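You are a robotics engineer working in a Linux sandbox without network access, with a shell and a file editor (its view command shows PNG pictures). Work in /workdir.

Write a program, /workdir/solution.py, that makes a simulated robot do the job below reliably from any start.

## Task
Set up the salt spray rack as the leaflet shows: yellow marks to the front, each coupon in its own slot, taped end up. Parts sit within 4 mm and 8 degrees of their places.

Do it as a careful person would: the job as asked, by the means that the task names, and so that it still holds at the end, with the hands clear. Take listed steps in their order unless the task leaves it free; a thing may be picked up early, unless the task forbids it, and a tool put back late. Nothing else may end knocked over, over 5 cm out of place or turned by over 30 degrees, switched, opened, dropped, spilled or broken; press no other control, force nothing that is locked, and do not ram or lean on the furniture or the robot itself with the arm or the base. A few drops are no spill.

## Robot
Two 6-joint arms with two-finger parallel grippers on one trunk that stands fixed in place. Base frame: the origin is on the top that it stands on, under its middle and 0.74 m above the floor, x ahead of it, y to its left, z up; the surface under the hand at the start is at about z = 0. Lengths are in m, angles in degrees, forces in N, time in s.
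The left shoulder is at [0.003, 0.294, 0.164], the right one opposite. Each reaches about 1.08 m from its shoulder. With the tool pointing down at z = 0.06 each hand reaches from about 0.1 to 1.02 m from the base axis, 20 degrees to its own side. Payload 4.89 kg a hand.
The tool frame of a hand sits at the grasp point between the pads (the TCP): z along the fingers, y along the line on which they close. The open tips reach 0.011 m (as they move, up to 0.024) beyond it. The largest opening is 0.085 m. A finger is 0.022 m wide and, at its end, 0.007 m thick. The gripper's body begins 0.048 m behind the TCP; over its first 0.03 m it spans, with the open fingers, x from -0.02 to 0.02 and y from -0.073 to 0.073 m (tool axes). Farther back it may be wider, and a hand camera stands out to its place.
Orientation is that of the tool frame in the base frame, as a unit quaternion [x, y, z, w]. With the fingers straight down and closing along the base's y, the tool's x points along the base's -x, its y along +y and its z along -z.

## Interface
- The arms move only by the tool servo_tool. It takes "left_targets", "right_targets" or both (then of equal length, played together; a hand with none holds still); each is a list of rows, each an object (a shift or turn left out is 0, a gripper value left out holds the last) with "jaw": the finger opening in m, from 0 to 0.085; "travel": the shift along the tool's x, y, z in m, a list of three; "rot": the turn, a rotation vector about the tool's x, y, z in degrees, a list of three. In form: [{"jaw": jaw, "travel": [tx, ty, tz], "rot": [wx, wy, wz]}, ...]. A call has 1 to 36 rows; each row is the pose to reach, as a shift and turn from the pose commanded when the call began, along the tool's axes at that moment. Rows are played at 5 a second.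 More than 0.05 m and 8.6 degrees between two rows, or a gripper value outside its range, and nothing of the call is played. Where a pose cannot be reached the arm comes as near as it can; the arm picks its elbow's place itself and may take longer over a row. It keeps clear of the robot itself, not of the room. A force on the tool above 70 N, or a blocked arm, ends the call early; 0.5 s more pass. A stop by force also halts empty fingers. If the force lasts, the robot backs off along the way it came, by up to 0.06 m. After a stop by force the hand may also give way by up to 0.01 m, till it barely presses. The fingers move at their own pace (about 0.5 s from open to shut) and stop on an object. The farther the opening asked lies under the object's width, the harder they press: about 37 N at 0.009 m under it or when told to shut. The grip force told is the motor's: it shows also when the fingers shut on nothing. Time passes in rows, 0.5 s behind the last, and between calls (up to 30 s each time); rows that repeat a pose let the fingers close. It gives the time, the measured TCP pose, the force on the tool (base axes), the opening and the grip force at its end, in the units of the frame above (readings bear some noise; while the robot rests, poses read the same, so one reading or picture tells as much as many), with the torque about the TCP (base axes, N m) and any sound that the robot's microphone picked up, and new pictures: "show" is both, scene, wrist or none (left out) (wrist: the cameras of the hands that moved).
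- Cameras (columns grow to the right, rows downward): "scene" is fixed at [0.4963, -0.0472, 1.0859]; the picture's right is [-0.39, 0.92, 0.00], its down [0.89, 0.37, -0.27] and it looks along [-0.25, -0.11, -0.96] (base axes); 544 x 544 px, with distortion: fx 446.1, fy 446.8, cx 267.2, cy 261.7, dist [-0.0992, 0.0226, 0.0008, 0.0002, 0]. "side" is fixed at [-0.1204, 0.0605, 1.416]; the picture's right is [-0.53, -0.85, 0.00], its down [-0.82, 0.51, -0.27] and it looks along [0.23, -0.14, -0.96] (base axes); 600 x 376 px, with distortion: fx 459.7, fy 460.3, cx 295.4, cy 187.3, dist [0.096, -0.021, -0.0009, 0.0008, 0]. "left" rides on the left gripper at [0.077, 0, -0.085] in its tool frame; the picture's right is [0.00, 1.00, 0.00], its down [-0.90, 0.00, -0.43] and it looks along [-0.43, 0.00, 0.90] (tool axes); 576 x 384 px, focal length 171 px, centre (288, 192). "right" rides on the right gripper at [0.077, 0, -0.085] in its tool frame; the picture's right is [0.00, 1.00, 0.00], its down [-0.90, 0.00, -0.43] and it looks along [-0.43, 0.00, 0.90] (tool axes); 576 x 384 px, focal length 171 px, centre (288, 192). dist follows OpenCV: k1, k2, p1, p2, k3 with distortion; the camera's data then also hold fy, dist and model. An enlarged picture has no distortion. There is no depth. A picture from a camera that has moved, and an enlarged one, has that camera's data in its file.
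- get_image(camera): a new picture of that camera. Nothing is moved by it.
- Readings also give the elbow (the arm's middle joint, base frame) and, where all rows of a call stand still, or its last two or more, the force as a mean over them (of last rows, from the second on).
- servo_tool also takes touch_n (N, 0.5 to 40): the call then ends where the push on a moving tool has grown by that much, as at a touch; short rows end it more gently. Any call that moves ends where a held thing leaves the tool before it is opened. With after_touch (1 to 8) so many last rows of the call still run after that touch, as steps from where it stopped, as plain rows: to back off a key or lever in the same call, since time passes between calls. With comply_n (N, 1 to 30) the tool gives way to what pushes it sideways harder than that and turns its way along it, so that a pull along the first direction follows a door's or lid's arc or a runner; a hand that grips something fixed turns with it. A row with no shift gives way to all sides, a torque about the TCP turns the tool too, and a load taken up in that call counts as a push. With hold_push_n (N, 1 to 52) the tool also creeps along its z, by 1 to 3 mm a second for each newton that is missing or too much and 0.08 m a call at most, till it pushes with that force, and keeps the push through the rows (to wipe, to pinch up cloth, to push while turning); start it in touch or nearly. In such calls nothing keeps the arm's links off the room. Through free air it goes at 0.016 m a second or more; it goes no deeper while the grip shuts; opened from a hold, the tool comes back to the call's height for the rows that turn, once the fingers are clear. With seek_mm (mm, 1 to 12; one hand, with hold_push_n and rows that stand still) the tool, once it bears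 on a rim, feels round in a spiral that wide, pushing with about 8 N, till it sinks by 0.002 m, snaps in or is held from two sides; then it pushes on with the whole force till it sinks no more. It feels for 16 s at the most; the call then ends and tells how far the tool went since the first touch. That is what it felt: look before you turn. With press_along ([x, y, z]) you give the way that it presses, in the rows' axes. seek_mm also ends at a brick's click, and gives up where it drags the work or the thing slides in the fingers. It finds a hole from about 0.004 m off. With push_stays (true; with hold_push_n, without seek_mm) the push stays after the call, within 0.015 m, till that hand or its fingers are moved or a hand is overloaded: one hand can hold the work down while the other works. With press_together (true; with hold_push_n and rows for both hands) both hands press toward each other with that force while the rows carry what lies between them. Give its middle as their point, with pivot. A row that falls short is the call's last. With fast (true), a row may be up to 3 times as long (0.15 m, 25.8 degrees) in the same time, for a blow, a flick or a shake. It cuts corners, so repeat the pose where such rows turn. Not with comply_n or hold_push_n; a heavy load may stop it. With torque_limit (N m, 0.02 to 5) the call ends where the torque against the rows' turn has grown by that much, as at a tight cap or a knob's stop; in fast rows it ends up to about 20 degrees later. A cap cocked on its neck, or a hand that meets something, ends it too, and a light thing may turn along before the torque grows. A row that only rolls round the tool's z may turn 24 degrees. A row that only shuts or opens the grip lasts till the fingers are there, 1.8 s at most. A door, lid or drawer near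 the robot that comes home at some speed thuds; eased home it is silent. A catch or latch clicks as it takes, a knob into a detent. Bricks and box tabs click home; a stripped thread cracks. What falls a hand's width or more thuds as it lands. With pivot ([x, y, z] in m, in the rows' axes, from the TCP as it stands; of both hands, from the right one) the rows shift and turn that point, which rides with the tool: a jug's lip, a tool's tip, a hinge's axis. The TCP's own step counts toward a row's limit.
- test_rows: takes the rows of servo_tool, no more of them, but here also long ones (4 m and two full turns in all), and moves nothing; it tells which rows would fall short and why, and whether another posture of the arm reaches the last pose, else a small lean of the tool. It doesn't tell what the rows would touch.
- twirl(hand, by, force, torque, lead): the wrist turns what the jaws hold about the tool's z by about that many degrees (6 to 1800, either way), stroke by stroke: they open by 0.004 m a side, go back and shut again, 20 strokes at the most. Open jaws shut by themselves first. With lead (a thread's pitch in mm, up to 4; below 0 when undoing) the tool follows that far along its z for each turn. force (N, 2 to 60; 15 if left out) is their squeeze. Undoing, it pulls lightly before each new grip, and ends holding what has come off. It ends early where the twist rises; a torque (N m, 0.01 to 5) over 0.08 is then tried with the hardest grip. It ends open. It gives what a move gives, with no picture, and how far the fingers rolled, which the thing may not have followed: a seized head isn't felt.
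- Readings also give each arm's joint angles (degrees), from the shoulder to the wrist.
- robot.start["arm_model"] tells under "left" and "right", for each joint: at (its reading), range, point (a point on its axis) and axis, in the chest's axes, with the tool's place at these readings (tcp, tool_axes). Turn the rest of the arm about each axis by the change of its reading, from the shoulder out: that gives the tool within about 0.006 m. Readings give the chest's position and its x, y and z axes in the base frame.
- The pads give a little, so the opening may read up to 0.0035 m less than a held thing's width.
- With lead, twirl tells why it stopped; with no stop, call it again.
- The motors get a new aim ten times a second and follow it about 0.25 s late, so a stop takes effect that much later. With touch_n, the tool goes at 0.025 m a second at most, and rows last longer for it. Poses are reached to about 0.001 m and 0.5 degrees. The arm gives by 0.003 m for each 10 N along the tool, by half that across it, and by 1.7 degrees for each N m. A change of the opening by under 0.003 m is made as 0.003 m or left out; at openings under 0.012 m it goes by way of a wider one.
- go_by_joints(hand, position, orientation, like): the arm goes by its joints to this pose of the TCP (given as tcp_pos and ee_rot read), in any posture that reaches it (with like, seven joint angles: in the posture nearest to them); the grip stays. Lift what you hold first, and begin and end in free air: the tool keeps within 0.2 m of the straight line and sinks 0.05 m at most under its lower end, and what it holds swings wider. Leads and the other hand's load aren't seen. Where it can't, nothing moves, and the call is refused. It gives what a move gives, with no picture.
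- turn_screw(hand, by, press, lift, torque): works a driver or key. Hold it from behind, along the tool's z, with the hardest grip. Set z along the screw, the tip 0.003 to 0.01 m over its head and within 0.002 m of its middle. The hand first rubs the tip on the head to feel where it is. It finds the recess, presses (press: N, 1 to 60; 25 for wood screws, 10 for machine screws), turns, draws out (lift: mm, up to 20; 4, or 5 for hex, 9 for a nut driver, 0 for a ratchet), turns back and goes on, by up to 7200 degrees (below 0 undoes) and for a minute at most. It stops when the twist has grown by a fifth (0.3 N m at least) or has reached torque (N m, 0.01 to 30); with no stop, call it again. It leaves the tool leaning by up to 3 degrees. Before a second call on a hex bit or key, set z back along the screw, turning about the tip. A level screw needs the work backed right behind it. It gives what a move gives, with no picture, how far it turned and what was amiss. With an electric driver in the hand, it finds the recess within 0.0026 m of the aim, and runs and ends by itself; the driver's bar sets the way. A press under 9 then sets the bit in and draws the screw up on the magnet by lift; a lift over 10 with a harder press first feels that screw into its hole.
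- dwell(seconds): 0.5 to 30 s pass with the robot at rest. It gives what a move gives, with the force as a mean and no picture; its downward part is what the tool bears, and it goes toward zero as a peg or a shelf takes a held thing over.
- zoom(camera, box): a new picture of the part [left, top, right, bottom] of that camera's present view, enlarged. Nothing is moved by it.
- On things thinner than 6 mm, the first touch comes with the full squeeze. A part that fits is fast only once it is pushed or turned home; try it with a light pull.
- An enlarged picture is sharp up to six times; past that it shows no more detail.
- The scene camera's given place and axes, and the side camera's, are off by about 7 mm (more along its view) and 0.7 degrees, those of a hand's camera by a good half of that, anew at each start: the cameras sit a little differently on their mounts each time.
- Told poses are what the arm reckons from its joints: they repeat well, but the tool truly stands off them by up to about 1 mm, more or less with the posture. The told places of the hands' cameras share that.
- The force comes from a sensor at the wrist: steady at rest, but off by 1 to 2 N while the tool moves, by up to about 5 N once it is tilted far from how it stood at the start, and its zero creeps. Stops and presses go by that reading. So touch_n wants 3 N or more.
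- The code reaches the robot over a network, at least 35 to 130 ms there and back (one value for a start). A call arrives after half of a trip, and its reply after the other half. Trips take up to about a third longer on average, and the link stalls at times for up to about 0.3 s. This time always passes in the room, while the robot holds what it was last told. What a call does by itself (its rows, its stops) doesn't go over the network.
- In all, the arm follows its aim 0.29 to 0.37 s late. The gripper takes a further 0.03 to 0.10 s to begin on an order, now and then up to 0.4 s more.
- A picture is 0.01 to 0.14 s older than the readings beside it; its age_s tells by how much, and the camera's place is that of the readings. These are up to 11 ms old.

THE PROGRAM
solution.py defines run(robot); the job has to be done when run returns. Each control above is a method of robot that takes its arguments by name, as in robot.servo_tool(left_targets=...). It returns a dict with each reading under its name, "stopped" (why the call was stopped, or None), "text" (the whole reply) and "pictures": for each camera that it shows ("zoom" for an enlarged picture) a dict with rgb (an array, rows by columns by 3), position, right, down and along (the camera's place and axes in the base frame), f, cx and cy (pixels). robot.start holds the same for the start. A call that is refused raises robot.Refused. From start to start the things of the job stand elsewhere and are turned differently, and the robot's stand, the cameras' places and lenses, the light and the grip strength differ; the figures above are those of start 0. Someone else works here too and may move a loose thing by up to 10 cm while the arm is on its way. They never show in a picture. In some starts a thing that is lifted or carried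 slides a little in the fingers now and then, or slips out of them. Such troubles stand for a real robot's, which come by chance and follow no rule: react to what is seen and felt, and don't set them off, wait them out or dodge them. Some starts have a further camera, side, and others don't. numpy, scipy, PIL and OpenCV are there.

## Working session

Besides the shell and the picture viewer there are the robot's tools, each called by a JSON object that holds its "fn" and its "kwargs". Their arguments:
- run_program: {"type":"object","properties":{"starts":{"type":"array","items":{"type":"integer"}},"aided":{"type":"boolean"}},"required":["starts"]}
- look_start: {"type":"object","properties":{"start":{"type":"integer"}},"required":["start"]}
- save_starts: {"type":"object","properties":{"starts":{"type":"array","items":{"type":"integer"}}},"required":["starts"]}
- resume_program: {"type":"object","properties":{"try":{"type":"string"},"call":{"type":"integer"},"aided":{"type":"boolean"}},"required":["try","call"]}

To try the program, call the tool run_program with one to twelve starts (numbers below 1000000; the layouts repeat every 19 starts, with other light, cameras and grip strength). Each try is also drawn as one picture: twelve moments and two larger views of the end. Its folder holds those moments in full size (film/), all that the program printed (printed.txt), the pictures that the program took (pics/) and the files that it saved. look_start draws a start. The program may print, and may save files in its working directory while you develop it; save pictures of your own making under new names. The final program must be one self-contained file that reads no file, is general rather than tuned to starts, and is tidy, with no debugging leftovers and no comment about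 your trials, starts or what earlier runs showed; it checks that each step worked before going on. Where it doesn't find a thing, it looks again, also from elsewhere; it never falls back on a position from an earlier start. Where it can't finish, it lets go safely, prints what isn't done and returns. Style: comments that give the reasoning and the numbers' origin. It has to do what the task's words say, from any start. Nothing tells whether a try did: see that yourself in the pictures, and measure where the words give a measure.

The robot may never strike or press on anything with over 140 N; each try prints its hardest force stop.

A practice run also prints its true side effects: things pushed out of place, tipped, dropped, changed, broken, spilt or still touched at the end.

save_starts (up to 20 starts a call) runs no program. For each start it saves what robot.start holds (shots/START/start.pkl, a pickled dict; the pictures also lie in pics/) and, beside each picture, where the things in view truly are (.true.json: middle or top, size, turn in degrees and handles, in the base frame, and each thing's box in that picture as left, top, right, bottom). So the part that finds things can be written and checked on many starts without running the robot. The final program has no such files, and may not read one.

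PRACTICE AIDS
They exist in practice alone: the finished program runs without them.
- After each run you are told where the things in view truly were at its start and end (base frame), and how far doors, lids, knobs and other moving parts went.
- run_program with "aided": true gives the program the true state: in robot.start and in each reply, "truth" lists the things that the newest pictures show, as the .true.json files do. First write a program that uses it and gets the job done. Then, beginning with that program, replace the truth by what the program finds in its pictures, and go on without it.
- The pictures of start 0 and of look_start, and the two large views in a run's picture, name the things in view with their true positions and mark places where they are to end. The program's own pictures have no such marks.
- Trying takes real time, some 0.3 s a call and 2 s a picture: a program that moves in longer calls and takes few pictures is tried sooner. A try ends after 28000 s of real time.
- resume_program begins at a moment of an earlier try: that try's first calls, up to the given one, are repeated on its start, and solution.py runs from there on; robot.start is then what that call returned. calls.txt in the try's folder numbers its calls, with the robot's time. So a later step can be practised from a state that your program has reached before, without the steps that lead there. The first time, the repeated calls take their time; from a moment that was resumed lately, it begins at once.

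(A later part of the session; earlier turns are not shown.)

View /workdir/v/a.png

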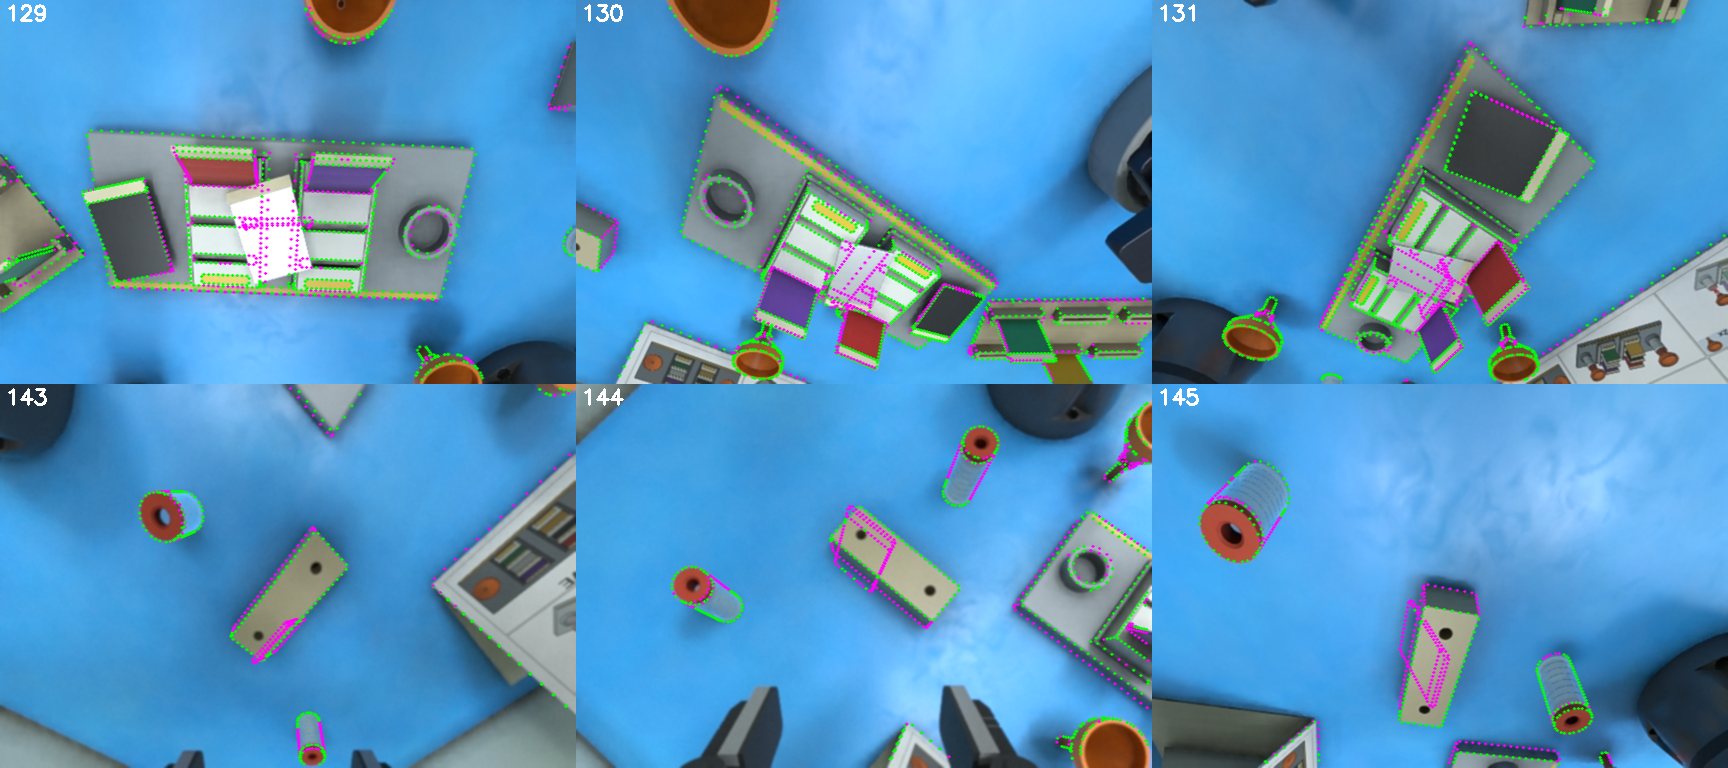

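```bash
cd /workdir; cat src/33_paints.py src/35_looks.py src/65_search.py src/70_scene.py
```

```text
# ------------------------------------------------------------------ colours
# A colour is log(red / green), log(blue / green) and log(brightness) after white balance.
# Each paint is a few clusters (middle, spread) measured in pictures: its own colour,
# and that of faces which mirror the blue table or have their light from it.
PAINTS = {
    "table": [((-0.76, 0.34, 4.7), (0.11, 0.045, 0.3)), ((-0.53, 0.29, 4.95), (0.07, 0.035, 0.2))],
    "grey": [((-0.07, 0.03, 4.6), (0.045, 0.04, 0.35))],
    "white": [((-0.04, -0.02, 5.0), (0.045, 0.04, 0.25)), ((-0.2, 0.11, 4.6), (0.06, 0.05, 0.25))],
    "shade": [((-0.05, -0.03, 4.2), (0.045, 0.04, 0.45)), ((-0.18, 0.07, 4.1), (0.05, 0.04, 0.3))],
    "beige": [((0.03, -0.17, 4.5), (0.045, 0.05, 0.38))],
    "tape": [((-0.01, -0.15, 4.9), (0.045, 0.045, 0.25)), ((-0.07, -0.08, 4.65), (0.05, 0.045, 0.2)),
             ((-0.17, -0.02, 4.3), (0.06, 0.05, 0.17)), ((-0.06, -0.14, 3.9), (0.045, 0.03, 0.2))],
    "yellow": [((0.12, -0.8, 4.75), (0.06, 0.2, 0.22)), ((-0.07, -0.6, 4.3), (0.06, 0.15, 0.2))],
    "orange": [((0.63, -0.83, 3.95), (0.1, 0.18, 0.36)), ((0.35, -0.3, 4.3), (0.09, 0.12, 0.3))],
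    "cap": [((0.73, -0.18, 4.0), (0.14, 0.09, 0.36))],
    "clear": [((-0.42, 0.24, 4.83), (0.08, 0.045, 0.2)), ((-0.2, 0.11, 4.83), (0.08, 0.05, 0.25))],
    "red": [((0.7, -0.1, 3.95), (0.15, 0.12, 0.3))],
    "purple": [((0.16, 0.6, 4.1), (0.08, 0.13, 0.3))],
    "black": [((-0.27, 0.19, 3.6), (0.1, 0.07, 0.2)), ((-0.04, -0.04, 3.6), (0.06, 0.08, 0.2)),
              ((-0.65, 0.32, 3.4), (0.1, 0.06, 0.17))],
    "nickel": [((-0.3, 0.19, 4.5), (0.1, 0.06, 0.2)), ((-0.02, -0.07, 4.6), (0.05, 0.06, 0.25)),
               ((-0.62, 0.32, 4.45), (0.07, 0.03, 0.07))],
    "brass": [((0.21, -0.95, 4.15), (0.06, 0.2, 0.3)), ((-0.1, -0.54, 4.05), (0.09, 0.08, 0.22)),
              ((-0.42, -0.6, 4.1), (0.08, 0.06, 0.2))],
    "green": [((-0.66, -0.23, 3.95), (0.17, 0.09, 0.3))],
}
FINISHES = ("red", "purple", "black", "nickel", "brass", "green")
PAINTS["finish"] = [cluster for paint in FINISHES for cluster in PAINTS[paint]]
PAINT_NAMES = list(PAINTS)


def colour(rgb):
    v = np.log(rgb + 10.0)
    return np.stack([v[..., 0] - v[..., 1], v[..., 2] - v[..., 1], v.mean(-1)], -1)


def likeness_table():
    """For each paint, how well each of 64^3 colours goes with it (1 to 0; a half at 3 spreads)."""
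    c = colour(np.stack(np.meshgrid(*[np.arange(64) * 4 + 2.0] * 3, indexing="ij"), -1).reshape(-1, 3))
    off = [np.min([norm((c - mean) / spread) for mean, spread in paint], 0) for paint in PAINTS.values()]
    return (1 / (1 + (np.array(off) / 3) ** 6)).astype(np.float32)


LIKENESS = likeness_table()


# ------------------------------------------------------------------ how things look
class Block:
    """A painted convex piece of a thing: a box, or a cone about z with radii `foot` and `top`.

    A block without height is a mark on the one under it."""

    def __init__(self, solid, paint, foot=None):
        self.solid, self.paint = solid, paint
        x, y, z = solid.half
        if solid.round:
            a = np.radians(np.arange(0, 360, 6))
            top = x * np.column_stack([np.cos(a), np.sin(a)])
            low = top * (1 if foot is None else foot / x)
            self.solid = Solid(solid.T, (low[0, 0], low[0, 0], z), round_=True)
        else:
            low = top = np.array([(x, y), (-x, y), (-x, -y), (x, -y)])
        self.low, self.top = (apply(solid.T, np.insert(c, 2, h, 1)) for c, h in ((low, -z), (top, z)))
        self.axis, self.mark = solid.T[:3, 2], z == 0

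    def edges(self):
        """Each edge's ends, the normals of its two faces, and whether it only shows in outline."""
        low, top = self.low, self.top
        low2, top2 = np.roll(low, -1, 0), np.roll(top, -1, 0)
        up = np.tile(self.axis, (len(top), 1))
        if self.mark:
            return [(top, top2, up, 0 * up, False)]
        side = unit(np.cross(top2 - top, top - low))
        return [(top, top2, up, side, False), (low, low2, side, -up, False),
                (top, low, side, np.roll(side, 1, 0), self.solid.round)]

    def triangles(self):
        low, top = self.low, self.top
        low2, top2 = np.roll(low, -1, 0), np.roll(top, -1, 0)
        faces = [(top, top2, 0 * top + top.mean(0)), (low2, low, 0 * low + low.mean(0)),
                 (low, low2, top2), (low, top2, top)]
        return np.hstack(faces[:1] if self.mark else faces)


class Look:
    """Points on a thing's edges, `spacing` apart, and points spread over its faces."""

    def __init__(self, spacing, *blocks):
        self.blocks = blocks
        self.corners = np.vstack([(b.low, b.top)[i] for b in blocks for i in (0, 1)])
        self.centre = (self.corners.min(0) + self.corners.max(0)) / 2
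        self.size = norm(self.corners - self.centre).max()
        rng = np.random.default_rng(0)
        rims, spots = [], []
        for i, block in enumerate(blocks):
            for A, B, N1, N2, smooth in block.edges():
                for j, (a, b, n1, n2) in enumerate(zip(A, B, N1, N2)):
                    n = norm(b - a) / spacing
                    n = round(n) if n > 1 else int((j + 1) * n) - int(j * n)
                    rims += [(*(a + (k + 0.5) / n * (b - a)), *unit(b - a), *n1, *n2, smooth, i) for k in range(n)]
            a, b, c = block.triangles()
            N = np.cross(b - a, c - a) / 2
            area = norm(N).sum()
            # Small blocks get more than their share of points: they tell the most.
            n = int(70 * np.sqrt(area) / self.size) + 1
            t = np.searchsorted(np.cumsum(norm(N)), (np.arange(n) + 0.5) / n * area)
            P = np.einsum("nk,knx->nx", rng.dirichlet((1, 1, 1), n), [a[t], b[t], c[t]])
            bare = np.all([o.solid.distance(P) > (0.0015 if o.mark else -0.0002)
                           for o in blocks if o is not block] + [np.ones(n, bool)], 0)
            spots += [(*p, *normal, i) for p, normal in zip(P[bare], unit(N[t][bare]))]
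        rims, spots = np.array(rims), rng.permutation(spots)
        paints = np.array([PAINT_NAMES.index(b.paint) for b in blocks])
        self.rim, self.tangent, self.normal1, self.normal2 = np.split(rims[:, :12], 4, 1)
        self.smooth, self.rim_paint = rims[:, 12] > 0, paints[rims[:, 13].astype(int)]
        self.spot, self.spot_normal = spots[:, :3], spots[:, 3:6]
        self.spot_paint = paints[spots[:, 6].astype(int)]
        self.solids = [b.solid.moved(np.eye(4), -0.0001) for b in blocks if not b.mark]

    def outline(self, eye):
        """The edge points that face the eye, and which of them are creases between two faces in view."""
        ray = eye - self.rim
        first, second = np.sum(self.normal1 * ray, 1) > 0, np.sum(self.normal2 * ray, 1) > 0
        crease = first & second
        i = np.flatnonzero((first | second) & ~(crease & self.smooth))
        # The edges run anticlockwise round their first face.
        outward = np.where(first[:, None], np.cross(self.tangent, self.normal1), np.cross(self.normal2, self.tangent))
        return i, outward[i], crease[i]


# ------------------------------------------------------------------ finding things
TABLE = PAINT_NAMES.index("table")


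def table_extent(views):
    """The blue top's near, far, right and left edge. Walls stand on the last three."""
    x, y = np.meshgrid(np.arange(-0.4, 1.1, 0.005), np.arange(-1.2, 1.2, 0.005), indexing="ij")
    blue = seen = 0
    for view in views:
        uv = view.project(np.stack([x, y, 0 * x], -1))
        clear = view.shows(uv) & view.at(view.unblocked, uv)
        seen, blue = seen + clear, blue + clear * (view.likeness(TABLE, uv) > 0.5)
    top = cv2.morphologyEx((blue > 0.4 * seen).astype(np.uint8), cv2.MORPH_OPEN, np.ones((5, 5)))
    # A row or column belongs to the table if 15 cm of it are blue.
    rows, columns = x[top.sum(1) >= 30, 0], y[0, top.sum(0) >= 30]
    if not (len(rows) and len(columns)):
        raise Trouble("the table top is not in view")
    # Whatever is hidden, it reaches at least round the feet of mast and arms.
    return np.array([min(rows.min(), -0.05), rows.max(), min(columns.min(), -0.52), max(columns.max(), 0.52)])


class Clues:
    """Where a view has colours of `look` that neither the table nor a known thing accounts for."""

    def __init__(self, view, look, known, table):
        self.view, self.look = view, look
        code = view.code[::2, ::2]
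        top = np.stack(np.meshgrid(np.linspace(*table[:2], 30), np.linspace(*table[2:], 30), 0), -1).reshape(-1, 3)
        usable = view.unblocked[::2, ::2] & view.cover(top[apply(inv(view.T), top)[:, 2] > 0.02])
        new = 1 - LIKENESS[TABLE, code]
        for thing in known:
            if not view.shows(view.project(apply(thing.T, thing.look.spot))).any():
                continue
            if thing.kind is LEAFLET:  # its drawings show every part
                usable &= ~view.cover(apply(thing.T, [*thing.look.corners, (-0.21, 0.097, 0), (0.21, 0.097, 0)]))
                continue
            for block in thing.look.blocks:
                inside = view.cover(apply(thing.T, np.vstack([block.low, block.top])))
                # Only its own colour and little else, for the dark finish is much like grey in shadow.
                new[inside] *= 1 - LIKENESS[PAINT_NAMES.index(block.paint), code[inside]] ** 10
        # A pixel speaks for the thing if it has its colour and is new, and against it if it has not.
        paints, self.layer = np.unique(look.spot_paint, return_inverse=True)
        like = np.array([LIKENESS[paint, code] for paint in paints])
        self.maps = np.pad(usable * (like * (new - 0.15) - 0.45 * (1 - like)), ((0, 0), (1, 1), (1, 1)))
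        lens = np.array([[view.f, 0, view.centre[0] + 3], [0, view.f, view.centre[1] + 3], [0, 0, 2]])
        self.onto_maps = lens @ inv(view.T)[:3]

    def gain(self, T, spots):
        """The clues that the thing would cover in each of the poses T, judged by its first so many points."""
        P, N = self.look.spot[:spots], self.look.spot_normal[:spots]
        onto_maps = (self.onto_maps @ T).astype(np.float32).transpose(1, 0, 2)
        u, v, w = onto_maps @ np.insert(P, 3, 1, 1).T.astype(np.float32)
        w = np.maximum(w, 0.1)
        u, v = ((a / w).clip(0, n - 1).astype(np.int32) for a, n in zip((u, v), self.maps.shape[:0:-1]))
        eye = np.einsum("ki,kij->kj", self.view.T[:3, 3] - T[:, :3, 3], T[:, :3, :3])
        area = np.maximum(eye @ N.T - np.sum(P * N, 1), 0).astype(np.float32) / (w * w * w)
        return np.mean(area * self.maps[self.layer[:spots], v, u], 1)


def turns(vectors):
    T = np.tile(np.eye(4), (len(vectors), 1, 1))
    T[:, :3, :3] = Rotation.from_rotvec(vectors).as_matrix()
    return T


def candidates(look, clues, area, lie, rng):
    """Poses whose colours suit the clues, with their gains, best first; `lie` is how it lies, or None for anyhow.

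    Random poses all over `area` are sifted with ever more points of the thing,
    and the best of them climb on by random steps."""
    def best(T, spots, n):
        # No one patch of the table gets more than a fifth of the places: it may only look alike.
        T = T[np.argsort(-sum(c.gain(T, spots) for c in clues))[:10 * n]]
        patches = np.floor((T[:, :2, :3] @ look.centre + T[:, :2, 3]) / (2 * look.size)) @ (1, 1000)
        rank = np.zeros(len(T))
        for patch in set(patches):
            rank[patches == patch] = np.arange(np.sum(patches == patch))
        return T[rank < n / 5][:n]

    def lowest(T):
        return np.min(T[:, 2, :3] @ look.corners[::1 + len(look.corners) // 50].T + T[:, 2, 3:], 1)

    near, far, right, left = area
    anyhow = lie is None
    n = int(np.clip((far - near) * (left - right) * (3e5 if anyhow else 4e4), 3000, 1.5e5))
    T = turns(rng.uniform(0, 2 * np.pi, (n, 1)) * UP) @ (turns(rng.normal(size=(n, 3)) * 1.5) if anyhow else lie)
    T[:, 2, 3] += rng.exponential(0.012, n) * anyhow - lowest(T)
    T[:, :2, 3] = rng.uniform((near, right), (far, left), (n, 2)) - T[:, :2, :3] @ look.centre
    T = best(best(T, 24, 2000), 120, 60 if anyhow else 30)
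    free = np.array([1] * 6 if anyhow else [1, 1, 0, 0, 0, 1])
    for size in np.geomspace(0.5, 0.03, 14 if anyhow else 9):
        step = rng.normal(size=(len(T) * 24, 6)) * free * size * rng.uniform(0.2, 1, (len(T) * 24, 1))
        step[::24] = 0
        step[1::24], step[2::24], step[3::24] = np.pi * np.eye(6)[3:] * free  # end for end
        tried = np.repeat(T, 24, 0) @ shift(*look.centre)
        middles = tried[:, :3, 3] + step[:, :3] * look.size * 0.6
        tried = turns(step[:, 3:]) @ tried
        tried[:, :3, 3] = middles - tried[:, :3, :3] @ look.centre
        tried[:, 2, 3] -= np.minimum(lowest(tried), 0)
        gain = sum(c.gain(tried, 200) for c in clues).reshape(-1, 24)
        order = np.argsort(-gain.max(1))[:max(30, int(0.85 * len(T)))]
        T, gain = tried.reshape(-1, 24, 4, 4)[order, gain.argmax(1)[order]], gain.max(1)[order]
    return zip(gain, T)


# ------------------------------------------------------------------ what is where
# How far a thing may be from where it is thought to be: as it stood or in its seat (about
# upright axes), after a fall (about its own) and between the pads (about the tool's).
AT_REST = slack((3, 3, 0.5), (1.5, 1.5, 3))
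CAPTIVE = slack((0.8, 0.8, 0), (0, 0, 0.8))
ANYHOW = slack((5, 5, 5), (8, 8, 8))
SEATED = slack((1.5, 1.5, 0.7), (1, 1, 1))
SLIDING = slack((6, 0.7, 0.7), (0.7, 0.7, 0.7))
SWINGING = slack((7, 7, 1), (2, 2, 6))
ADRIFT = slack((3, 3, 3), (0, 0, 0))  # what the two hands' cameras may differ by
# A score is the share of a thing's edges times that of its colours which the views bear out.
# Close views give about 0.5 to 0.8 where it is and under 0.2 where it is not; far ones less.
LIKELY, SURE = 0.13, 0.3
# Of its edges alone a thing has over 0.32 borne out where it is, and mostly under 0.2 where it is not.
IN_PLACE = 0.27
Match = namedtuple("Match", "score T edges shown")
MARKS = [PAINT_NAMES.index(paint) for paint in ("yellow", "tape", "cap")]


def offset(kind, A, B):
    """How far apart two poses of a thing are, for all that one can see: (m at its middle, degrees)."""
    far = norm(apply(A, kind.look.centre) - apply(B, kind.look.centre))
    if kind.round:
        return far, angle(A[:3, 2], B[:3, 2])
    return far, min(gap(A @ a, B)[1] for a in kind.alike)


def within(kind, A, B, far, turned):
    return bool(np.all(np.less(offset(kind, A, B), (far, turned))))


class Scene:
    """The things on the table, as the pictures have shown them."""

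    def __init__(self):
        kinds = (LEAFLET, BASE, FULL_STAND, REST, COMB, COMB, FUNNEL, FUNNEL, COLLECTOR, COLLECTOR, *COUPONS)
        self.things = [Thing(kind) for kind in kinds]
        self.leaflet, self.base, self.stand, self.rest = self.things[:4]
        self.parts = self.things[4:]
        self.table = None
        self.rng = np.random.default_rng(0)

    def known(self, *but):
        return [t for t in self.things if t.known and t not in but]

    def lost(self):
        return [t for t in self.things if not t.known]

    def hiding(self, thing):
        return [s.moved(t.T) for t in self.known(thing) for s in t.look.solids]

    def obstacles(self, *but):
        return [s for t in self.things if t.T is not None and t not in but for s in t.solids()]

    def put(self, thing, T):
        # A round thing's x axis is kept level, so that level grasps are among its turns.
        if thing.kind.round:
            T = frame(T[:3, 3], T[:3, 2], np.cross(UP, T[:3, 2]) if abs(T[2, 2]) < 0.98 else (1, 0, 0))
        thing.T, thing.known = T, True

    def match(self, thing, T, views, play, axes=None, reach=0.008):
        """The best fit near T, with its score, its share of edges alone and how many edge points the views show."""
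        hiding = self.hiding(thing)
        if play is None or (thing not in self.parts and play is not ADRIFT):
            play, axes = STANDING, pose(apply(T, thing.look.centre))
        T = fit(thing.look, T, views, hiding, play, axes, reach)
        shown, edges, colours = agreement(thing.look, T, views, hiding)
        share = edges * min(shown / 25, 1)
        return Match(share * colours, T, share, shown)

    def best(self, thing, starts, views, play, axes=None, reach=0.008):
        return max((self.match(thing, T, views, play, axes, reach) for T in starts), key=lambda m: m.score)[:2]

    def refit(self, thing, views, play=AT_REST):
        """Brings a thing's pose up to date if the views bear it out; tells whether they do.

        Lines that run side by side are easily mistaken, so it stays near its pose unless one farther off is
        clearly better. If it was at rest and its edges are still there, its colours matter little: they change
        with what it mirrors."""
        near, far = (self.match(thing, thing.T, views, play, pose(thing.middle()), reach) for reach in (0.002, 0.008))
        best = far if far.score > 1.2 * near.score else near
        settled = thing not in self.parts or (play is AT_REST and near.edges > IN_PLACE + 0.08)
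        if best.score < (LIKELY if settled else SURE):
            return False
        self.put(thing, best.T)
        return True

    def line_up(self, thing, views):
        """Long edges fit as well when slid along themselves, so a thing that stands is also tried to either side."""
        if thing not in self.parts:
            starts = [thing.T @ shift(share * thing.look.size) for share in np.linspace(-0.4, 0.4, 15)]
            self.put(thing, self.best(thing, starts, views, None, reach=0.012)[1])

    def confirm(self, thing, T, views):
        """Fits a holder that can only be close to T; tells whether it may be there, for it is often mostly hidden."""
        match = self.match(thing, T, views, CAPTIVE, pose(apply(T, thing.look.centre)), 0.002)
        self.put(thing, match.T if match.score >= LIKELY else T)
        return match.score >= LIKELY or match.shown < 50

    def tell_ends(self, thing, views):
        """Turns a thing end for end, about any of its axes, if the views have its mark elsewhere.

        A mark counts for a pose where it is seen, and against it where it ought to be."""
        look, hiding = thing.look, self.hiding(thing)
        mark = np.isin(look.spot_paint, MARKS)

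        def evidence(T):
            seen = [colours(look, T, view, hiding) for view in views]
            return sum(facing[mark] @ (suits[mark] - 0.3) for facing, suits in seen)

        axes, middle = "xyz" if thing in self.parts else "z", shift(*look.centre)
        turned = max((thing.T @ middle @ turn(axis, 180) @ inv(middle) for axis in axes), key=evidence)
        if evidence(turned) > evidence(thing.T) + 0.5:
            self.put(thing, turned)

    def exposed(self, thing, T, views):
        """Whether the views show the thing's faces; a coupon seen along its plane has under 12 points in view."""
        return sum(colours(thing.look, T, view, self.hiding(thing))[0].sum() for view in views) > 18

    def refit_held(self, thing, tool, views):
        """The pose of a held thing, or None if it is not seen.

        Most likely it sits as it did; it may have slid down between the pads, and least
        likely it has swung about them. Each score is weighed by that."""
        axes = frame(tool[:3, 3], tool[:3, 1], -UP)
        slid = [pose(far * axes[:3, 0]) @ thing.T for far in (0, 0.008, 0.016, 0.024, -0.008)]
        tries = [(1, slid[:1], 0 * SEATED), (0.92, slid[:1], SEATED), (0.85, slid, SLIDING)]
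        tries += [(0.72 - abs(swing) / 200, [axes @ turn("z", swing) @ inv(axes) @ T for T in slid], SWINGING)
                  for swing in (0, -15, 15, -30, 30, -45, 45)]
        most, best = LIKELY, None
        for weight, starts, play in tries:
            if most < 0.75 * weight:
                score, T = self.best(thing, starts, views, play, axes, 0.003 if len(starts) == 1 else 0.008)
                if score * weight > most and (play is not SWINGING or score > SURE and self.exposed(thing, T, views)):
                    most, best = score * weight, T
        return best

    def anchor(self, view, thing):
        """Shifts a view so that it shows a thing just where that is held to be."""
        score, T = self.best(thing, [thing.T], [view], ADRIFT, pose(thing.middle()))
        if score >= LIKELY:
            view.told = thing.T @ inv(T) @ view.told

    def review(self, views, X):
        """Marks the things near the point X as lost that the views show not to be there."""
        for thing in [t for t in self.known() if norm(t.middle()[:2] - X[:2]) < 0.2 + t.look.size]:
            near = self.match(thing, thing.T, views, AT_REST, pose(thing.middle()), 0.002)
            if near.shown >= 50 and near.edges < IN_PLACE:
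                far = self.match(thing, thing.T, views, AT_REST, pose(thing.middle()))
                thing.known = far.score >= SURE and within(thing.kind, far.T, thing.T, 0.008, 10)

    def possible(self, thing, T):
        """Whether a thing could be at T: between the walls, and in no other thing deeper than its seat lets it."""
        P = apply(T, thing.look.spot[:60])
        _, far, right, left = self.table
        beyond = np.max([P[:, 0] - far, P[:, 1] - left, right - P[:, 1]], 0)
        if beyond.max() > 0.03 or beyond.mean() > 0.005:
            return False
        for other_thing in self.known(thing):
            inside = np.min([s.distance(P) for s in other_thing.solids()], 0) < 0.001
            if inside.mean() > (0.55 if thing in self.parts and other_thing.kind is not thing.kind else 0.2):
                return False
        return True

    def find(self, thing, views, area, hints=(), tumbled=False, least=LIKELY, not_at=()):
        """Searches the views for a thing: colours and hints say roughly where it may be, edges settle it."""
        def admitted(T):
            X = apply(T, thing.look.centre)
            in_view = any(view.shows(view.project(X)) for view in views)
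            return in_view and all(norm(X - wrong) > 0.02 for wrong in not_at) and self.possible(thing, T)

        if not views:
            return False
        clues = [Clues(view, thing.look, self.known(thing), self.table) for view in views]
        found = [self.match(thing, T, views, ANYHOW) for T in hints]
        starts = []
        for lie in [*thing.kind.lies, None] if tumbled and thing in self.parts else [np.eye(4)]:
            own = []
            for gain, T in candidates(thing.look, clues, area, lie, self.rng):
                if len(own) < 6 and not any(within(thing.kind, T, old, 0.2 * thing.look.size, 12) for _, old, _ in own):
                    own.append((gain, T, ANYHOW if lie is None else None))
            starts += own
        enough, reach = max(0, 0.4 * max(start[0] for start in starts)), 0.012 + 0.04 * thing.look.size
        found += [self.match(thing, T, views, play, reach=reach) for gain, T, play in starts if gain > enough]
        found = [match for match in found if match.score >= least and admitted(match.T)]
        if found:
            self.put(thing, max(found, key=lambda match: match.score).T)
            self.line_up(thing, views)
        return bool(found)

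    def take_stock(self, views):
        """Finds all but the coupons, and with that how the cameras truly sit.

        Till they are set right all scores are low, so the things that are hardest to mistake come first."""
        others = (LEAFLET, BASE, FULL_STAND, REST, COMB, FUNNEL, COLLECTOR)
        for kinds, least in (((FUNNEL,), 0.08), ((LEAFLET, BASE), LIKELY), (others, 0.2), (others, 0.25)):
            things = [thing for thing in self.things if thing.kind in kinds]
            for thing in things:
                thing.known = thing.known and self.match(thing, thing.T, views, None).score >= least
            for thing in things:
                if not thing.known and not self.find(thing, views, self.table, least=least):
                    thing.T = None
            calibrate(self.known(), views, self.hiding)
        for thing in self.known():
            self.line_up(thing, views)

    def vacant_holders(self):
        return [T for T in self.stand.T @ HOLDERS if all(norm(t.T[:3, 3] - T[:3, 3]) > 0.01 for t in self.known())]

    def sort_coupons(self, views):
        """Tells by their colours which coupon stands in which holder of the stand."""
        self.stand.kind = STAND
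        coupons, spots = [t for t in self.things if t.kind in COUPONS], list(self.stand.T @ HOLDERS)
        plates = [COUPONS[0].solids[0].moved(T) for T in spots]
        hiding = [self.hiding(None) + plates[:i] + plates[i + 1:] for i in range(len(spots))]
        suits = [[agreement(t.look, T, views, solids)[2] for T, solids in zip(spots, hiding)] for t in coupons]
        for i, j in zip(*linear_sum_assignment(suits, maximize=True)):
            self.put(coupons[i], spots[j])
        for coupon in coupons:
            coupon.known = self.refit(coupon, views)
```

```bash
cd /workdir; cat devtail.py; cat fs.py; cat src/60_views.py
```

```text
# ======================= development only: logging and injected mishaps =======================
import pickle as _pk, time as _tm, traceback as _tb, os as _os
np.set_printoptions(precision=1, suppress=True, linewidth=200)
_D = dict(job=None, depth=0, truth={}, pics=[], t0=_tm.time())
_LOG = open(_os.environ.get('DEVLOG', 'log.txt'), 'w')
def _say(*a):
    j = _D['job']; print(f"{j.state['time_s']:6.1f}", ' ' * _D['depth'], *a, file=_LOG, flush=True)
def _kn(n):
    for k in [c.name for c in COUPONS]:
        if n.startswith(k + ' '): return k
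    return [k for k in ('stand', 'comb', 'collector', 'rest', 'funnel', 'base', 'leaflet') if k in n][0]
def _err(t):
    if t.T is None: return 'none'
    s = f"{np.round(t.middle() * 1e3).astype(int).tolist()} tilt {angle(t.T[:3, 2], UP):.0f} yaw {yaw_of(t.T):.0f}"
    c = _D['truth'].get(t.name)
    if c:
        x = min(c, key=lambda x: norm(np.array(x['centre']) - t.middle()))
        s += f" ERR {(t.middle() - x['centre']) * 1e3} true tilt {x['tilt']} yaw {x['yaw']:.0f}"
    return s
def _wrap(cls, name, before=None, after=None):
    f = getattr(cls, name)
    def g(self, *a, **k):
        if before: _say(name, before(self, *a, **k)); _D['depth'] += 1
        t = _tm.process_time()
        try: r = f(self, *a, **k)
        finally:
            if before: _D['depth'] -= 1
        if after:
            s = after(self, r, *a, **k)
            if s: _say(name, '->', s, f'[{_tm.process_time() - t:.0f}s]' if _tm.process_time() - t > 2 else '')
        return r
    setattr(cls, name, g)
_call = Arms.call
def _call2(self, name, **k):
    q0 = {h: self.joints(h) for h in HANDS}; T0 = {h: self.tool(h) for h in HANDS}
    r = _call(self, name, **k); _D['n'] = _D.get('n', 0) + 1; _D['last'] = (q0, T0, k, r.get('text', ''))
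    if r.get('truth'):
        tr = {}
        for x in r['truth']: tr.setdefault(_kn(x['name']), []).append(x)
        _D['truth'] = tr
    if r.get('stopped') and 'as was asked' not in r['stopped']: _say('STOP', r['stopped'], f"call {_D['n']}")
    if 'heard' in r.get('text', ''): _say('HEARD', r['text'].split('heard')[1][:30].split('\n')[0])
    return r
Arms.call = _call2
_look = Body.look
def _look2(self, hand, *a, **k):
    v = _look(self, hand, *a, **k); v.id = len(_D['pics'])
    p = {n: x for n, x in self.state['pictures']['zoom'].items()}
    if 'rgb' in p and p['rgb'].size > 100: p['jpg'] = cv2.imencode('.jpg', p.pop('rgb'), [1, 97, cv2.IMWRITE_JPEG_SAMPLING_FACTOR, cv2.IMWRITE_JPEG_SAMPLING_FACTOR_444])[1]
    c = self.cameras[hand]
    _D['pics'].append(dict(hand=hand, T=Arms.tool(self, hand), je=c.joint_errors, w=self.jaw(hand), q={h: self.joints(h) for h in HANDS}, pic=p, truth=_D['truth'], call=_D['n'],
                           cam=(c.error, c.gain), things=[(t.T, t.known) for t in self.scene.things], table=self.scene.table))
    return v
Body.look = _look2
_ids = lambda V: str([getattr(v, 'id', -1) for v in V])
_match = Scene.match
def _match2(self, *a, **k):
    r = _match(self, *a, **k); _D['score'] = r[0]; _D['best'] = max(_D.get('best', 0), r[0]); return r
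Scene.match = _match2
def _best():
    b = _D.get('best', 0); _D['best'] = 0; return f'{b:.2f}'
def _cams(j): return ' '.join(f"{h} {np.r_[c.error[:3, 3] * 1e3, rotvec(c.error)]} {(c.joint_errors * 10).round().astype(int)}" for h, c in j.cameras.items())
_wrap(Job, 'survey', lambda s: '', lambda s, r: f"table {s.scene.table.round(3).tolist()} {_cams(s)}\n" + '\n'.join(f'          {t.name} {t.known} {_err(t)}' for t in s.scene.things))
_wrap(Job, 'search', lambda s, t: f"{t.name} call {_D['n']}", lambda s, r, t: f'{r} {_err(t)}')
_wrap(Job, 'inspect', lambda s, t: t.name, lambda s, r, t: f'{r} {_err(t)}')
_wrap(Job, 'pick', lambda s, m: f"{m.thing.name} {m.hand} cost {m.cost:.1f} g{m.thing.kind.grasps.index(m.grasp)} w{m.grasp.width * 1e3:.0f} lean {angle(m.pick[:3, 2], -UP):.0f}/{angle(m.put[:3, 2], -UP):.0f} {'' if m.place in s.places else 'DETOUR'} call {_D['n']}", lambda s, r, m: '' if r else 'REPLAN')
_wrap(Job, 'put', lambda s, p: f"{p.kind.name} {'' if p in s.places else 'ASIDE'} call {_D['n']}", lambda s, r, p: 'filled' if p.filled() else 'NOT FILLED' if p in s.places else '')
_wrap(Planner, 'shove', None, lambda s, m: f'SHOVE {s.thing.name} ' + (f'{m.hand} cost {m.cost:.1f} by {(m.put - m.pick)[:3, 3] * 1e3} lean {angle(m.pick[:3, 2], -UP):.0f}' if m else 'None'))
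_wrap(Job, 'post_witness', None, lambda s, r: f'{r} {s.tool(other(s.grip.hand))[:3, 3].round(2).tolist()}')
_wrap(Job, 'recover', lambda s: f"call {_D['n']}")
_wrap(Job, 'check', lambda s: '', lambda s, r: f'{r} lost {[t.name for t in s.scene.lost()]}')
_wrap(Planner, 'detour', None, lambda s, r, *p: f'{s.thing.name} {r and round(r.cost, 1)}')
_wrap(Body, 'drive', None, lambda s, r, h, q, d=True: '' if r or not d else f'NO ROUTE {h} {s.joints(h)} {q}')
_wrap(Scene, 'find', None, lambda s, r, t, V, *a, **k: f'{t.name} {r} {_best()} {_ids(V)} {_err(t) if r else ""}')
_wrap(Scene, 'refit', None, lambda s, r, t, V, *a, **k: f"{t.name} {'ok' if r else 'FAILED'} {_D['score']:.2f} {_ids(V)} {_err(t)}" + _best()[:0])
_review = Scene.review
def _review2(self, V, X):
    k = self.known(); _review(self, V, X); _best()
    g = [t.name for t in k if not t.known]
    if g: _say('GONE', g, _ids(V))
Scene.review = _review2
_held = Scene.refit_held
def _held2(self, t, tool, V):
    _best(); T0 = t.T; T = _held(self, t, tool, V)
    if T is None: _say('held NOT SEEN', _best(), _ids(V)); return T
    t.T = T; d = (t.middle() - apply(T0, t.look.centre)) @ tool[:3, :3] * 1e3
    _say('held', _best(), _ids(V), 'SLID' if norm(d) > 3 else '', d, rotvec(inv(tool) @ T @ inv(T0) @ tool), _err(t).partition('ERR')[2]); return T
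Scene.refit_held = _held2
_anchor = Scene.anchor
def _anchor2(self, v, t):
    T = v.told; _anchor(self, v, t); _say('anchor', t.name, f"{_D['score']:.2f}", (v.told[:3, 3] - T[:3, 3]) * 1e3)
Scene.anchor = _anchor2
_judge = Job.judge
def _judge2(self, t, V):
    T = t.T; r = _judge(self, t, V)
    near = [p for p in self.places if p.kind is t.kind and p.ready() and norm(p.rest()[:3, 3] - T[:3, 3]) < .02]
    if near: _say('judge', r, (apply(T, t.look.centre) - apply(near[0].rest(), t.look.centre)) * 1e3, f'{offset(t.kind, T, near[0].rest())[1]:.1f}')
    return r
Job.judge = _judge2
_line = Arms.line
def _line2(self, hand, T, step=.03, rest=0, touch=None):
    r = _line(self, hand, T, step, rest, touch)
    if touch and (r or step < .003): _say('TOUCH' if step > .003 else 'insert', r, 'short by', f'{norm(self.tool(hand)[:3, 3] - T[:3, 3]) * 1e3:.1f}', f"call {_D['n']}")
    return r
Arms.line = _line2
_init = Trouble.__init__
def _init2(self, m):
    _init(self, m); _say('TROUBLE', m)
    if 'short' in m:
        q0, T0, k, text = _D['last']; j = _D['job']; h = m.split()[1]; rows = k[h + '_targets']
        Q = solve_arm(h, [T0[h] @ small([*r['travel'], *np.radians(r['rot'])]) for r in rows])
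        _say('DETAIL', text[:500].replace('\n', ' | '), '\n from', q0, '\n now', j.joints(h), '\n', np.column_stack([Q, j.space(h).gaps(np.nan_to_num(Q)) * 1e3]))
Trouble.__init__ = _init2

def run(robot):
    j = _D['job'] = Job(robot); _D['n'] = 0
    if 'inject' in globals(): inject(j)
    try: j.run()
    except Exception: _tb.print_exc(limit=-4); _say(_tb.format_exc())
    _say('END', f"calls {_D['n']} pics {len(_D['pics'])} cpu {_tm.process_time():.0f} real {_tm.time() - _D['t0']:.0f}")
    if 'DEVLOG' not in _os.environ: _pk.dump(_D['pics'], open('log.pkl', 'wb'))
# replays the first find of each logged search: fs.py [kinds]
from see import *
import glob,re,ast,time
def cases():
    C=[]
    for f in sorted(glob.glob('runs/02[0-9]_*/log.txt')+glob.glob('runs/03[0-9]_*/log.txt')):
        r=f.split('/')[1];want=None;seen=set()
        if not os.path.exists(f'runs/{r}/log.pkl'): continue
        for l in open(f):
            m=re.match(r'\s*[\d.]+\s+search (\w+) call',l)
            if m: want=m[1];continue
            m=re.match(r'\s*[\d.]+\s+find -> (\w+) (\w+) [\d.]+ (\[[\d, ]*\])',l)
            if m and m[1]==want:
                ids=ast.literal_eval(m[3]);want=None
                if 0<len(ids)<=3: C.append((r,m[1],ids))
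    return C
_c={}
def one(c):
    r,name,ids=c
    if r not in _c: _c.clear();_c[r]=load(r)
    L=_c[r];V=[view(L[i]) for i in ids];S=scene(L[ids[-1]])
    ts=[t for t in S.things if t.name==name and not t.known and t.T is not None]
    if not ts: return None
    t=ts[0];tr={}
    for l in L[ids[0]:ids[-1]+4]: tr.update(l['truth'])
    if name not in tr: return None
    t0=time.time();ok=S.find(t,V,square(t.middle(),.22),[t.T],True)
    e=min(norm(np.array(x['centre'])-t.middle()) for x in tr[name]) if ok else None
    return r,name,ids[0],'ok' if ok and e<.008 else 'WRONG' if ok else 'MISS',round(time.time()-t0,1),ok and (round(e*1e3),(t.middle()*1e3).round().tolist(),round(S.match(t,t.T,V,ANYHOW).score,2)),[(np.round(np.array(x['centre'])*1e3).tolist(),x['tilt']) for x in tr[name]]
if __name__=='__main__':
    from multiprocessing import Pool
    C=[c for c in cases() if len(sys.argv)<2 or c[1] in sys.argv[1:]];print(len(C),flush=True)
    with Pool(2) as p: R=[r for r in p.map(one,C,4) if r]
    print(Counter((r[1],r[3]) for r in R),sum(r[4] for r in R));[print(*r) for r in R if r[3]!='ok']


# ------------------------------------------------------------------ pictures
# A hand's camera in its tool frame (x right, y down, z ahead), as told.
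MOUNT = pose((0.077, 0, -0.085), np.array([[0, 1, 0], [-0.9026, 0, -0.4305], [-0.4305, 0, 0.9026]]).T)
# The table and the top of the base in the light that PAINTS are given for.
TABLE_RGB, BASE_RGB = np.array([52.0, 122.0, 175.0]), np.array([100.0, 111.0, 117.0])


class Camera:
    """What has been found out about a camera: how it truly sits, how far off its arm's joints read (in units
    of their slack), and its colour cast."""

    def __init__(self, picture):
        self.f, self.centre = picture["f"], np.array([picture["cx"], picture["cy"]])
        self.size = np.array(picture["rgb"].shape[1::-1])
        self.error, self.joint_errors = np.eye(4), np.zeros(5)
        self.gain, self.blues, self.whitened = np.ones(3), [], False

    def part(self, points, margin):
        """The box to enlarge, 3.5 times at most, for points given in the camera's frame."""
        half = middle = self.size / 2
        if points is not None:
            depth = np.maximum(points[:, 2:], 0.03)
            low = np.clip(self.centre + self.f * np.min((points[:, :2] - margin) / depth, 0), 0, self.size)
            high = np.clip(self.centre + self.f * np.max((points[:, :2] + margin) / depth, 0), 0, self.size)
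            half = half * np.clip(np.max((high - low) / self.size), 1 / 3.5, 1)
            middle = np.clip((low + high) / 2, half, self.size - half)
        return [int(round(v)) for v in (*(middle - half), *(middle + half))]

    def balance(self, picture):
        """Sets the gains so that the table, which fills much of a picture from high up, has its usual blue."""
        rgb = picture["rgb"][::4, ::4].reshape(-1, 3).astype(float)
        red, blue, bright = colour(rgb).T
        table = (red < -0.4) & (blue > 0.1) & (bright > 4)
        if table.sum() > 100 and not self.whitened:
            self.blues.append(np.median(rgb[table], 0))
            self.gain = TABLE_RGB / np.median(self.blues, 0)

    def whiten(self, views, base, solids):
        """Sets the hue for good by the base's grey top, for glare makes the table paler than it is."""
        top = (base.look.spot_normal[:, 2] > 0.9) & (base.look.spot_paint == PAINT_NAMES.index("grey"))
        X, greys = apply(base.T, base.look.spot[top]), []
        for view in views:
            if view.camera is self:
                greys += list(view.at(view.rgb, view.project(X[view.sees(X, solids)])) / view.gain)
        if len(greys) > 50:
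            hue = BASE_RGB / np.median(greys, 0).clip(1)
            self.gain, self.whitened = hue * self.gain[1] / hue[1], True


class View:
    """A picture with its camera's pose and the solids of the robot that may be in it."""

    def __init__(self, picture, camera, tool, twists, robot):
        self.camera, self.twists, self.robot, self.f, self.gain = camera, twists, robot, picture["f"], camera.gain
        axes = np.column_stack([picture[k] for k in ("right", "down", "along")])
        self.told = pose((tool @ MOUNT)[:3, 3], Rotation.from_matrix(axes).as_matrix())
        self.centre = np.array([picture["cx"], picture["cy"]]) - 0.5
        rgb = picture["rgb"] * self.gain
        self.rgb = cv2.GaussianBlur(rgb.astype(np.float32), (0, 0), 0.8)
        self.last = np.array(rgb.shape[1::-1]) - 1
        self.code = (np.minimum(self.rgb, 255).astype(np.int32) // 4) @ np.array([4096, 64, 1], np.int32)

    @property
    def T(self):
        return small(self.camera.joint_errors @ self.twists) @ self.told @ self.camera.error

    def project(self, X):
        d = apply(inv(self.T), X)
        return self.centre + self.f * d[..., :2] / np.maximum(d[..., 2:], 1e-4)

    def shows(self, uv, margin=3):
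        return np.all((uv > margin) & (uv < self.last - margin), -1)

    def at(self, image, uv):
        u, v = np.moveaxis(np.clip(uv + 0.5, 0, self.last).astype(int), -1, 0)
        return image[v, u]

    def likeness(self, paint, uv):
        return LIKENESS[paint, self.at(self.code, uv)]

    def rays(self, uv):
        return apply(self.T, np.insert((uv - self.centre) / self.f, 2, 1, -1)) - self.T[:3, 3]

    def cover(self, X):
        """The pixels (every second one) inside the outline of the points X, or next to it."""
        mask = np.zeros(self.code[::2, ::2].shape, np.uint8)
        if len(X):
            pixels = np.clip(self.project(X) / 2, -1e4, 1e4).round().astype(np.int32)
            cv2.fillConvexPoly(mask, cv2.convexHull(pixels), 1)
        return cv2.dilate(mask, None) > 0

    @cached_property
    def unblocked(self):
        """The pixels in which the robot is not before the table, worked out for every eighth."""
        u, v = np.meshgrid(np.arange(3.5, self.last[0], 8), np.arange(3.5, self.last[1], 8))
        ray, eye = self.rays(np.column_stack([u.ravel(), v.ravel()])), self.T[:3, 3]
        X = eye + ray * (eye[2] / np.maximum(-ray[:, 2:], 0.05))
        seen = (self.sees(X, []) & (ray[:, 2] < -0.05)).reshape(u.shape).astype(np.uint8)
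        return cv2.resize(seen, self.code.shape[::-1], interpolation=cv2.INTER_NEAREST) > 0

    def sees(self, X, solids):
        """Which points lie in the picture with neither the solids nor the robot before them."""
        seen, eye = self.shows(self.project(X)), self.T[:3, 3]
        if seen.any():
            # Only solids that reach into the cone from the eye round the points are tried.
            axis = X[seen].mean(0) - eye
            spread = norm(X[seen] - eye - axis).max()
            for s in solids + self.robot:
                t = np.clip((s.T[:3, 3] - eye) @ axis / (axis @ axis), 0, 1)
                if norm(eye + t * axis - s.T[:3, 3]) < norm(s.reach) * (1 + spread / norm(axis)) + t * spread:
                    seen &= ~s.blocks(eye, X)
        return seen


# ------------------------------------------------------------------ fitting a thing to its edges
PEAKS = 4


class Edges:
    """A thing's edge points in one view, each with the picture's edges within `reach` (m) of it."""

    def __init__(self, view, look, T, solids, reach):
        eye = view.T[:3, 3]
        i, outward, crease = look.outline(apply(inv(T), eye))
        seen = view.sees(apply(T, look.rim[i]), solids + [s.moved(T) for s in look.solids])
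        i, outward, self.crease = i[seen], outward[seen], crease[seen]
        self.view, self.X = view, apply(T, look.rim[i])
        if not len(i):
            return
        uv = view.project(self.X)
        along = unit(view.project(apply(T, look.rim[i] + 1e-5 * look.tangent[i])) - uv)
        out = along[:, ::-1] * [1, -1]
        out *= np.sign(np.sum(out * (view.project(apply(T, look.rim[i] + 1e-5 * outward)) - uv), 1))[:, None]
        # How the point moves along `out` in the picture (px) for a shift in the room (m).
        self.rate = np.column_stack([np.sum(out * (view.project(self.X + d) - uv), 1) / 1e-5 for d in 1e-5 * np.eye(3)])
        self.scale = view.f / norm(self.X - eye)
        wide = int(min(reach * self.scale.mean(), 60)) + 4
        steps = np.arange(-wide, wide + 1)
        line = uv[:, None] + steps[:, None] * out[:, None]
        rgb = np.mean([cv2.remap(view.rgb, (line + k * along[:, None]).astype(np.float32), None, cv2.INTER_LINEAR,
                                 borderMode=cv2.BORDER_REPLICATE) for k in (-1.5, 0, 1.5)], 0)
        # A change of hue counts for more than one of brightness, which shadows make as well.
        change = rgb[:, 2:] - rgb[:, :-2]
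        change = norm(change - 0.6 * change.mean(-1, keepdims=True))
        a, b, c = change[:, :-2], change[:, 1:-1], change[:, 2:]
        inside, outside = (view.likeness(look.rim_paint[i, None], line[:, 2:-2] + k * out[:, None])
                           for k in (-2.2, 2.2))
        merit = (b >= a) * (b > c) * b * b / (b * b + 4 ** 2) * (0.3 + 0.7 * inside)
        merit *= np.where(self.crease[:, None], 0.4, 1 - 0.4 * outside) * view.shows(line[:, 2:-2], 2)
        offset = steps[2:-2] + 0.5 * (a - c) / np.minimum(a - 2 * b + c, -1e-6)
        best = np.argsort(-merit, 1)[:, :PEAKS]
        self.offset, self.merit = np.take_along_axis(offset, best, 1), np.take_along_axis(merit, best, 1)
        self.full = np.where(self.crease, 0.4, 1.0)

    def slopes(self, F):
        """The points' moves in the picture for small shifts and turns along and about the axes of F."""
        return np.hstack([self.rate @ F[:3, :3], np.cross(self.X - F[:3, 3], self.rate) @ F[:3, :3]])


def slack(shifts, turns):
    """How far a pose may be off along (mm) and about (degrees) the three axes."""
    return np.concatenate([np.array(shifts) / 1000, np.radians(turns)])


def align(edges, J, reach, tries):
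    """The unknowns z (in units of their slack) that lay most edge points on edges; J is px per unit.

    Each try draws the points to the edges near them, in a range that narrows to a
    pixel; several tries keep a line from settling on its neighbour."""
    offset, merit, scale = (np.concatenate([getattr(e, k) for e in edges]) for k in ("offset", "merit", "scale"))
    rng = np.random.default_rng(0)
    z = rng.normal(size=(tries, J.shape[1]))
    z *= np.minimum(1, rng.uniform(0, 0.7 * reach, tries) / (np.std(z @ J.T / scale, 1) + 1e-9))[:, None]
    z[0] = 0
    for width in np.geomspace(0.35 * reach, 0.00025, 9):
        sigma = np.hypot(width * scale, 0.8)
        miss = offset - (z @ J.T)[..., None]
        near = merit * np.exp(-0.5 * (miss / sigma[:, None]) ** 2)
        # Neighbouring points share their errors, so ten of them count as one.
        weight = 0.1 / (near.sum(-1) + 0.2) / sigma ** 2
        H = (J.T * (weight * near.sum(-1))[:, None]) @ J + np.eye(J.shape[1])
        z += np.linalg.solve(H, ((weight * np.sum(near * miss, -1)) @ J - 0.3 * z)[..., None])[..., 0]
    return z[np.argmax(near.max(-1).sum(-1) - 0.5 * np.sum(z * z, 1))]


def fit(look, T, views, solids, play, axes=None, reach=0.008):
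    """The pose near T that suits the views best; `play` is the slack about `axes` (default: its own)."""
    while True:
        edges = [e for e in (Edges(v, look, T, solids, reach) for v in views) if len(e.X)]
        if not edges:
            return T
        F = T @ shift(*look.centre) if axes is None else axes
        z = align(edges, np.vstack([e.slopes(F) for e in edges]) * play, reach, 24 if reach > 0.002 else 1)
        T = F @ small(z * play) @ inv(F) @ T
        if reach < 0.002:
            return T
        reach /= 2.5


def colours(look, T, view, solids):
    """For each point on a thing's faces: how squarely the view shows it, and how well its colour suits.

    Seen at under 15 degrees a face only mirrors what is behind it, so it does not count."""
    X = apply(T, look.spot)
    facing = np.sum(look.spot_normal @ T[:3, :3].T * unit(view.T[:3, 3] - X), 1)
    facing *= (facing > 0.25) & view.sees(X, solids + [s.moved(T) for s in look.solids])
    return facing, view.likeness(look.spot_paint, view.project(X))


def agreement(look, T, views, solids):
    """How much of the thing is in view, and the shares of its edges and colours that are found there."""
    found = due = painted = spots = 0
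    for view in views:
        e = Edges(view, look, T, solids, 0.001)
        if len(e.X):
            sigma = np.hypot(0.0005 * e.scale, 1)[:, None]
            found += np.sum(np.max(e.merit * np.exp(-0.5 * (e.offset / sigma) ** 2), 1))
            due += e.full.sum()
        facing, suits = colours(look, T, view, solids)
        painted += facing @ suits
        spots += facing.sum()
    return due, found / max(due, 1), painted / max(spots, 1)


STANDING = slack((8, 8, 0), (0, 0, 5))
# The task gives the hand cameras' error as about 4 mm and 0.4 degrees.
MOUNT_SLACK = slack((5, 5, 5), (0.5, 0.5, 0.5))


def calibrate(things, views, hiding):
    """Fits the places of standing things and the errors of cameras and joints together.

    These errors move with the arm while the things stay, so views from different sides tell them apart."""
    cameras = list({id(v.camera): v.camera for v in views}.values())
    for reach in (0.016, 0.008, 0.004, 0.002, 0.001):
        edges, rows = [], []
        for i, thing in enumerate(things):
            for view in views:
                e = Edges(view, thing.look, thing.T, hiding(thing), reach)
                if len(e.X):
                    of_things, of_cameras = np.zeros((len(things), 6, len(e.X))), np.zeros((len(cameras), 11, len(e.X)))
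                    of_things[i] = (e.slopes(thing.T) * STANDING).T
                    of_cameras[cameras.index(view.camera)] = -np.vstack([(e.slopes(view.T) * MOUNT_SLACK).T,
                                                                         view.twists @ e.slopes(np.eye(4)).T])
                    edges.append(e)
                    rows.append(np.vstack([*of_things, *of_cameras]).T)
        if not edges:
            return
        z = align(edges, np.vstack(rows), reach, 1)
        for thing, step in zip(things, z[:6 * len(things)].reshape(-1, 6)):
            thing.T = thing.T @ small(step * STANDING)
        for camera, step in zip(cameras, z[6 * len(things):].reshape(-1, 11)):
            camera.error = camera.error @ small(step[:6] * MOUNT_SLACK)
            camera.joint_errors = camera.joint_errors + step[6:]
```

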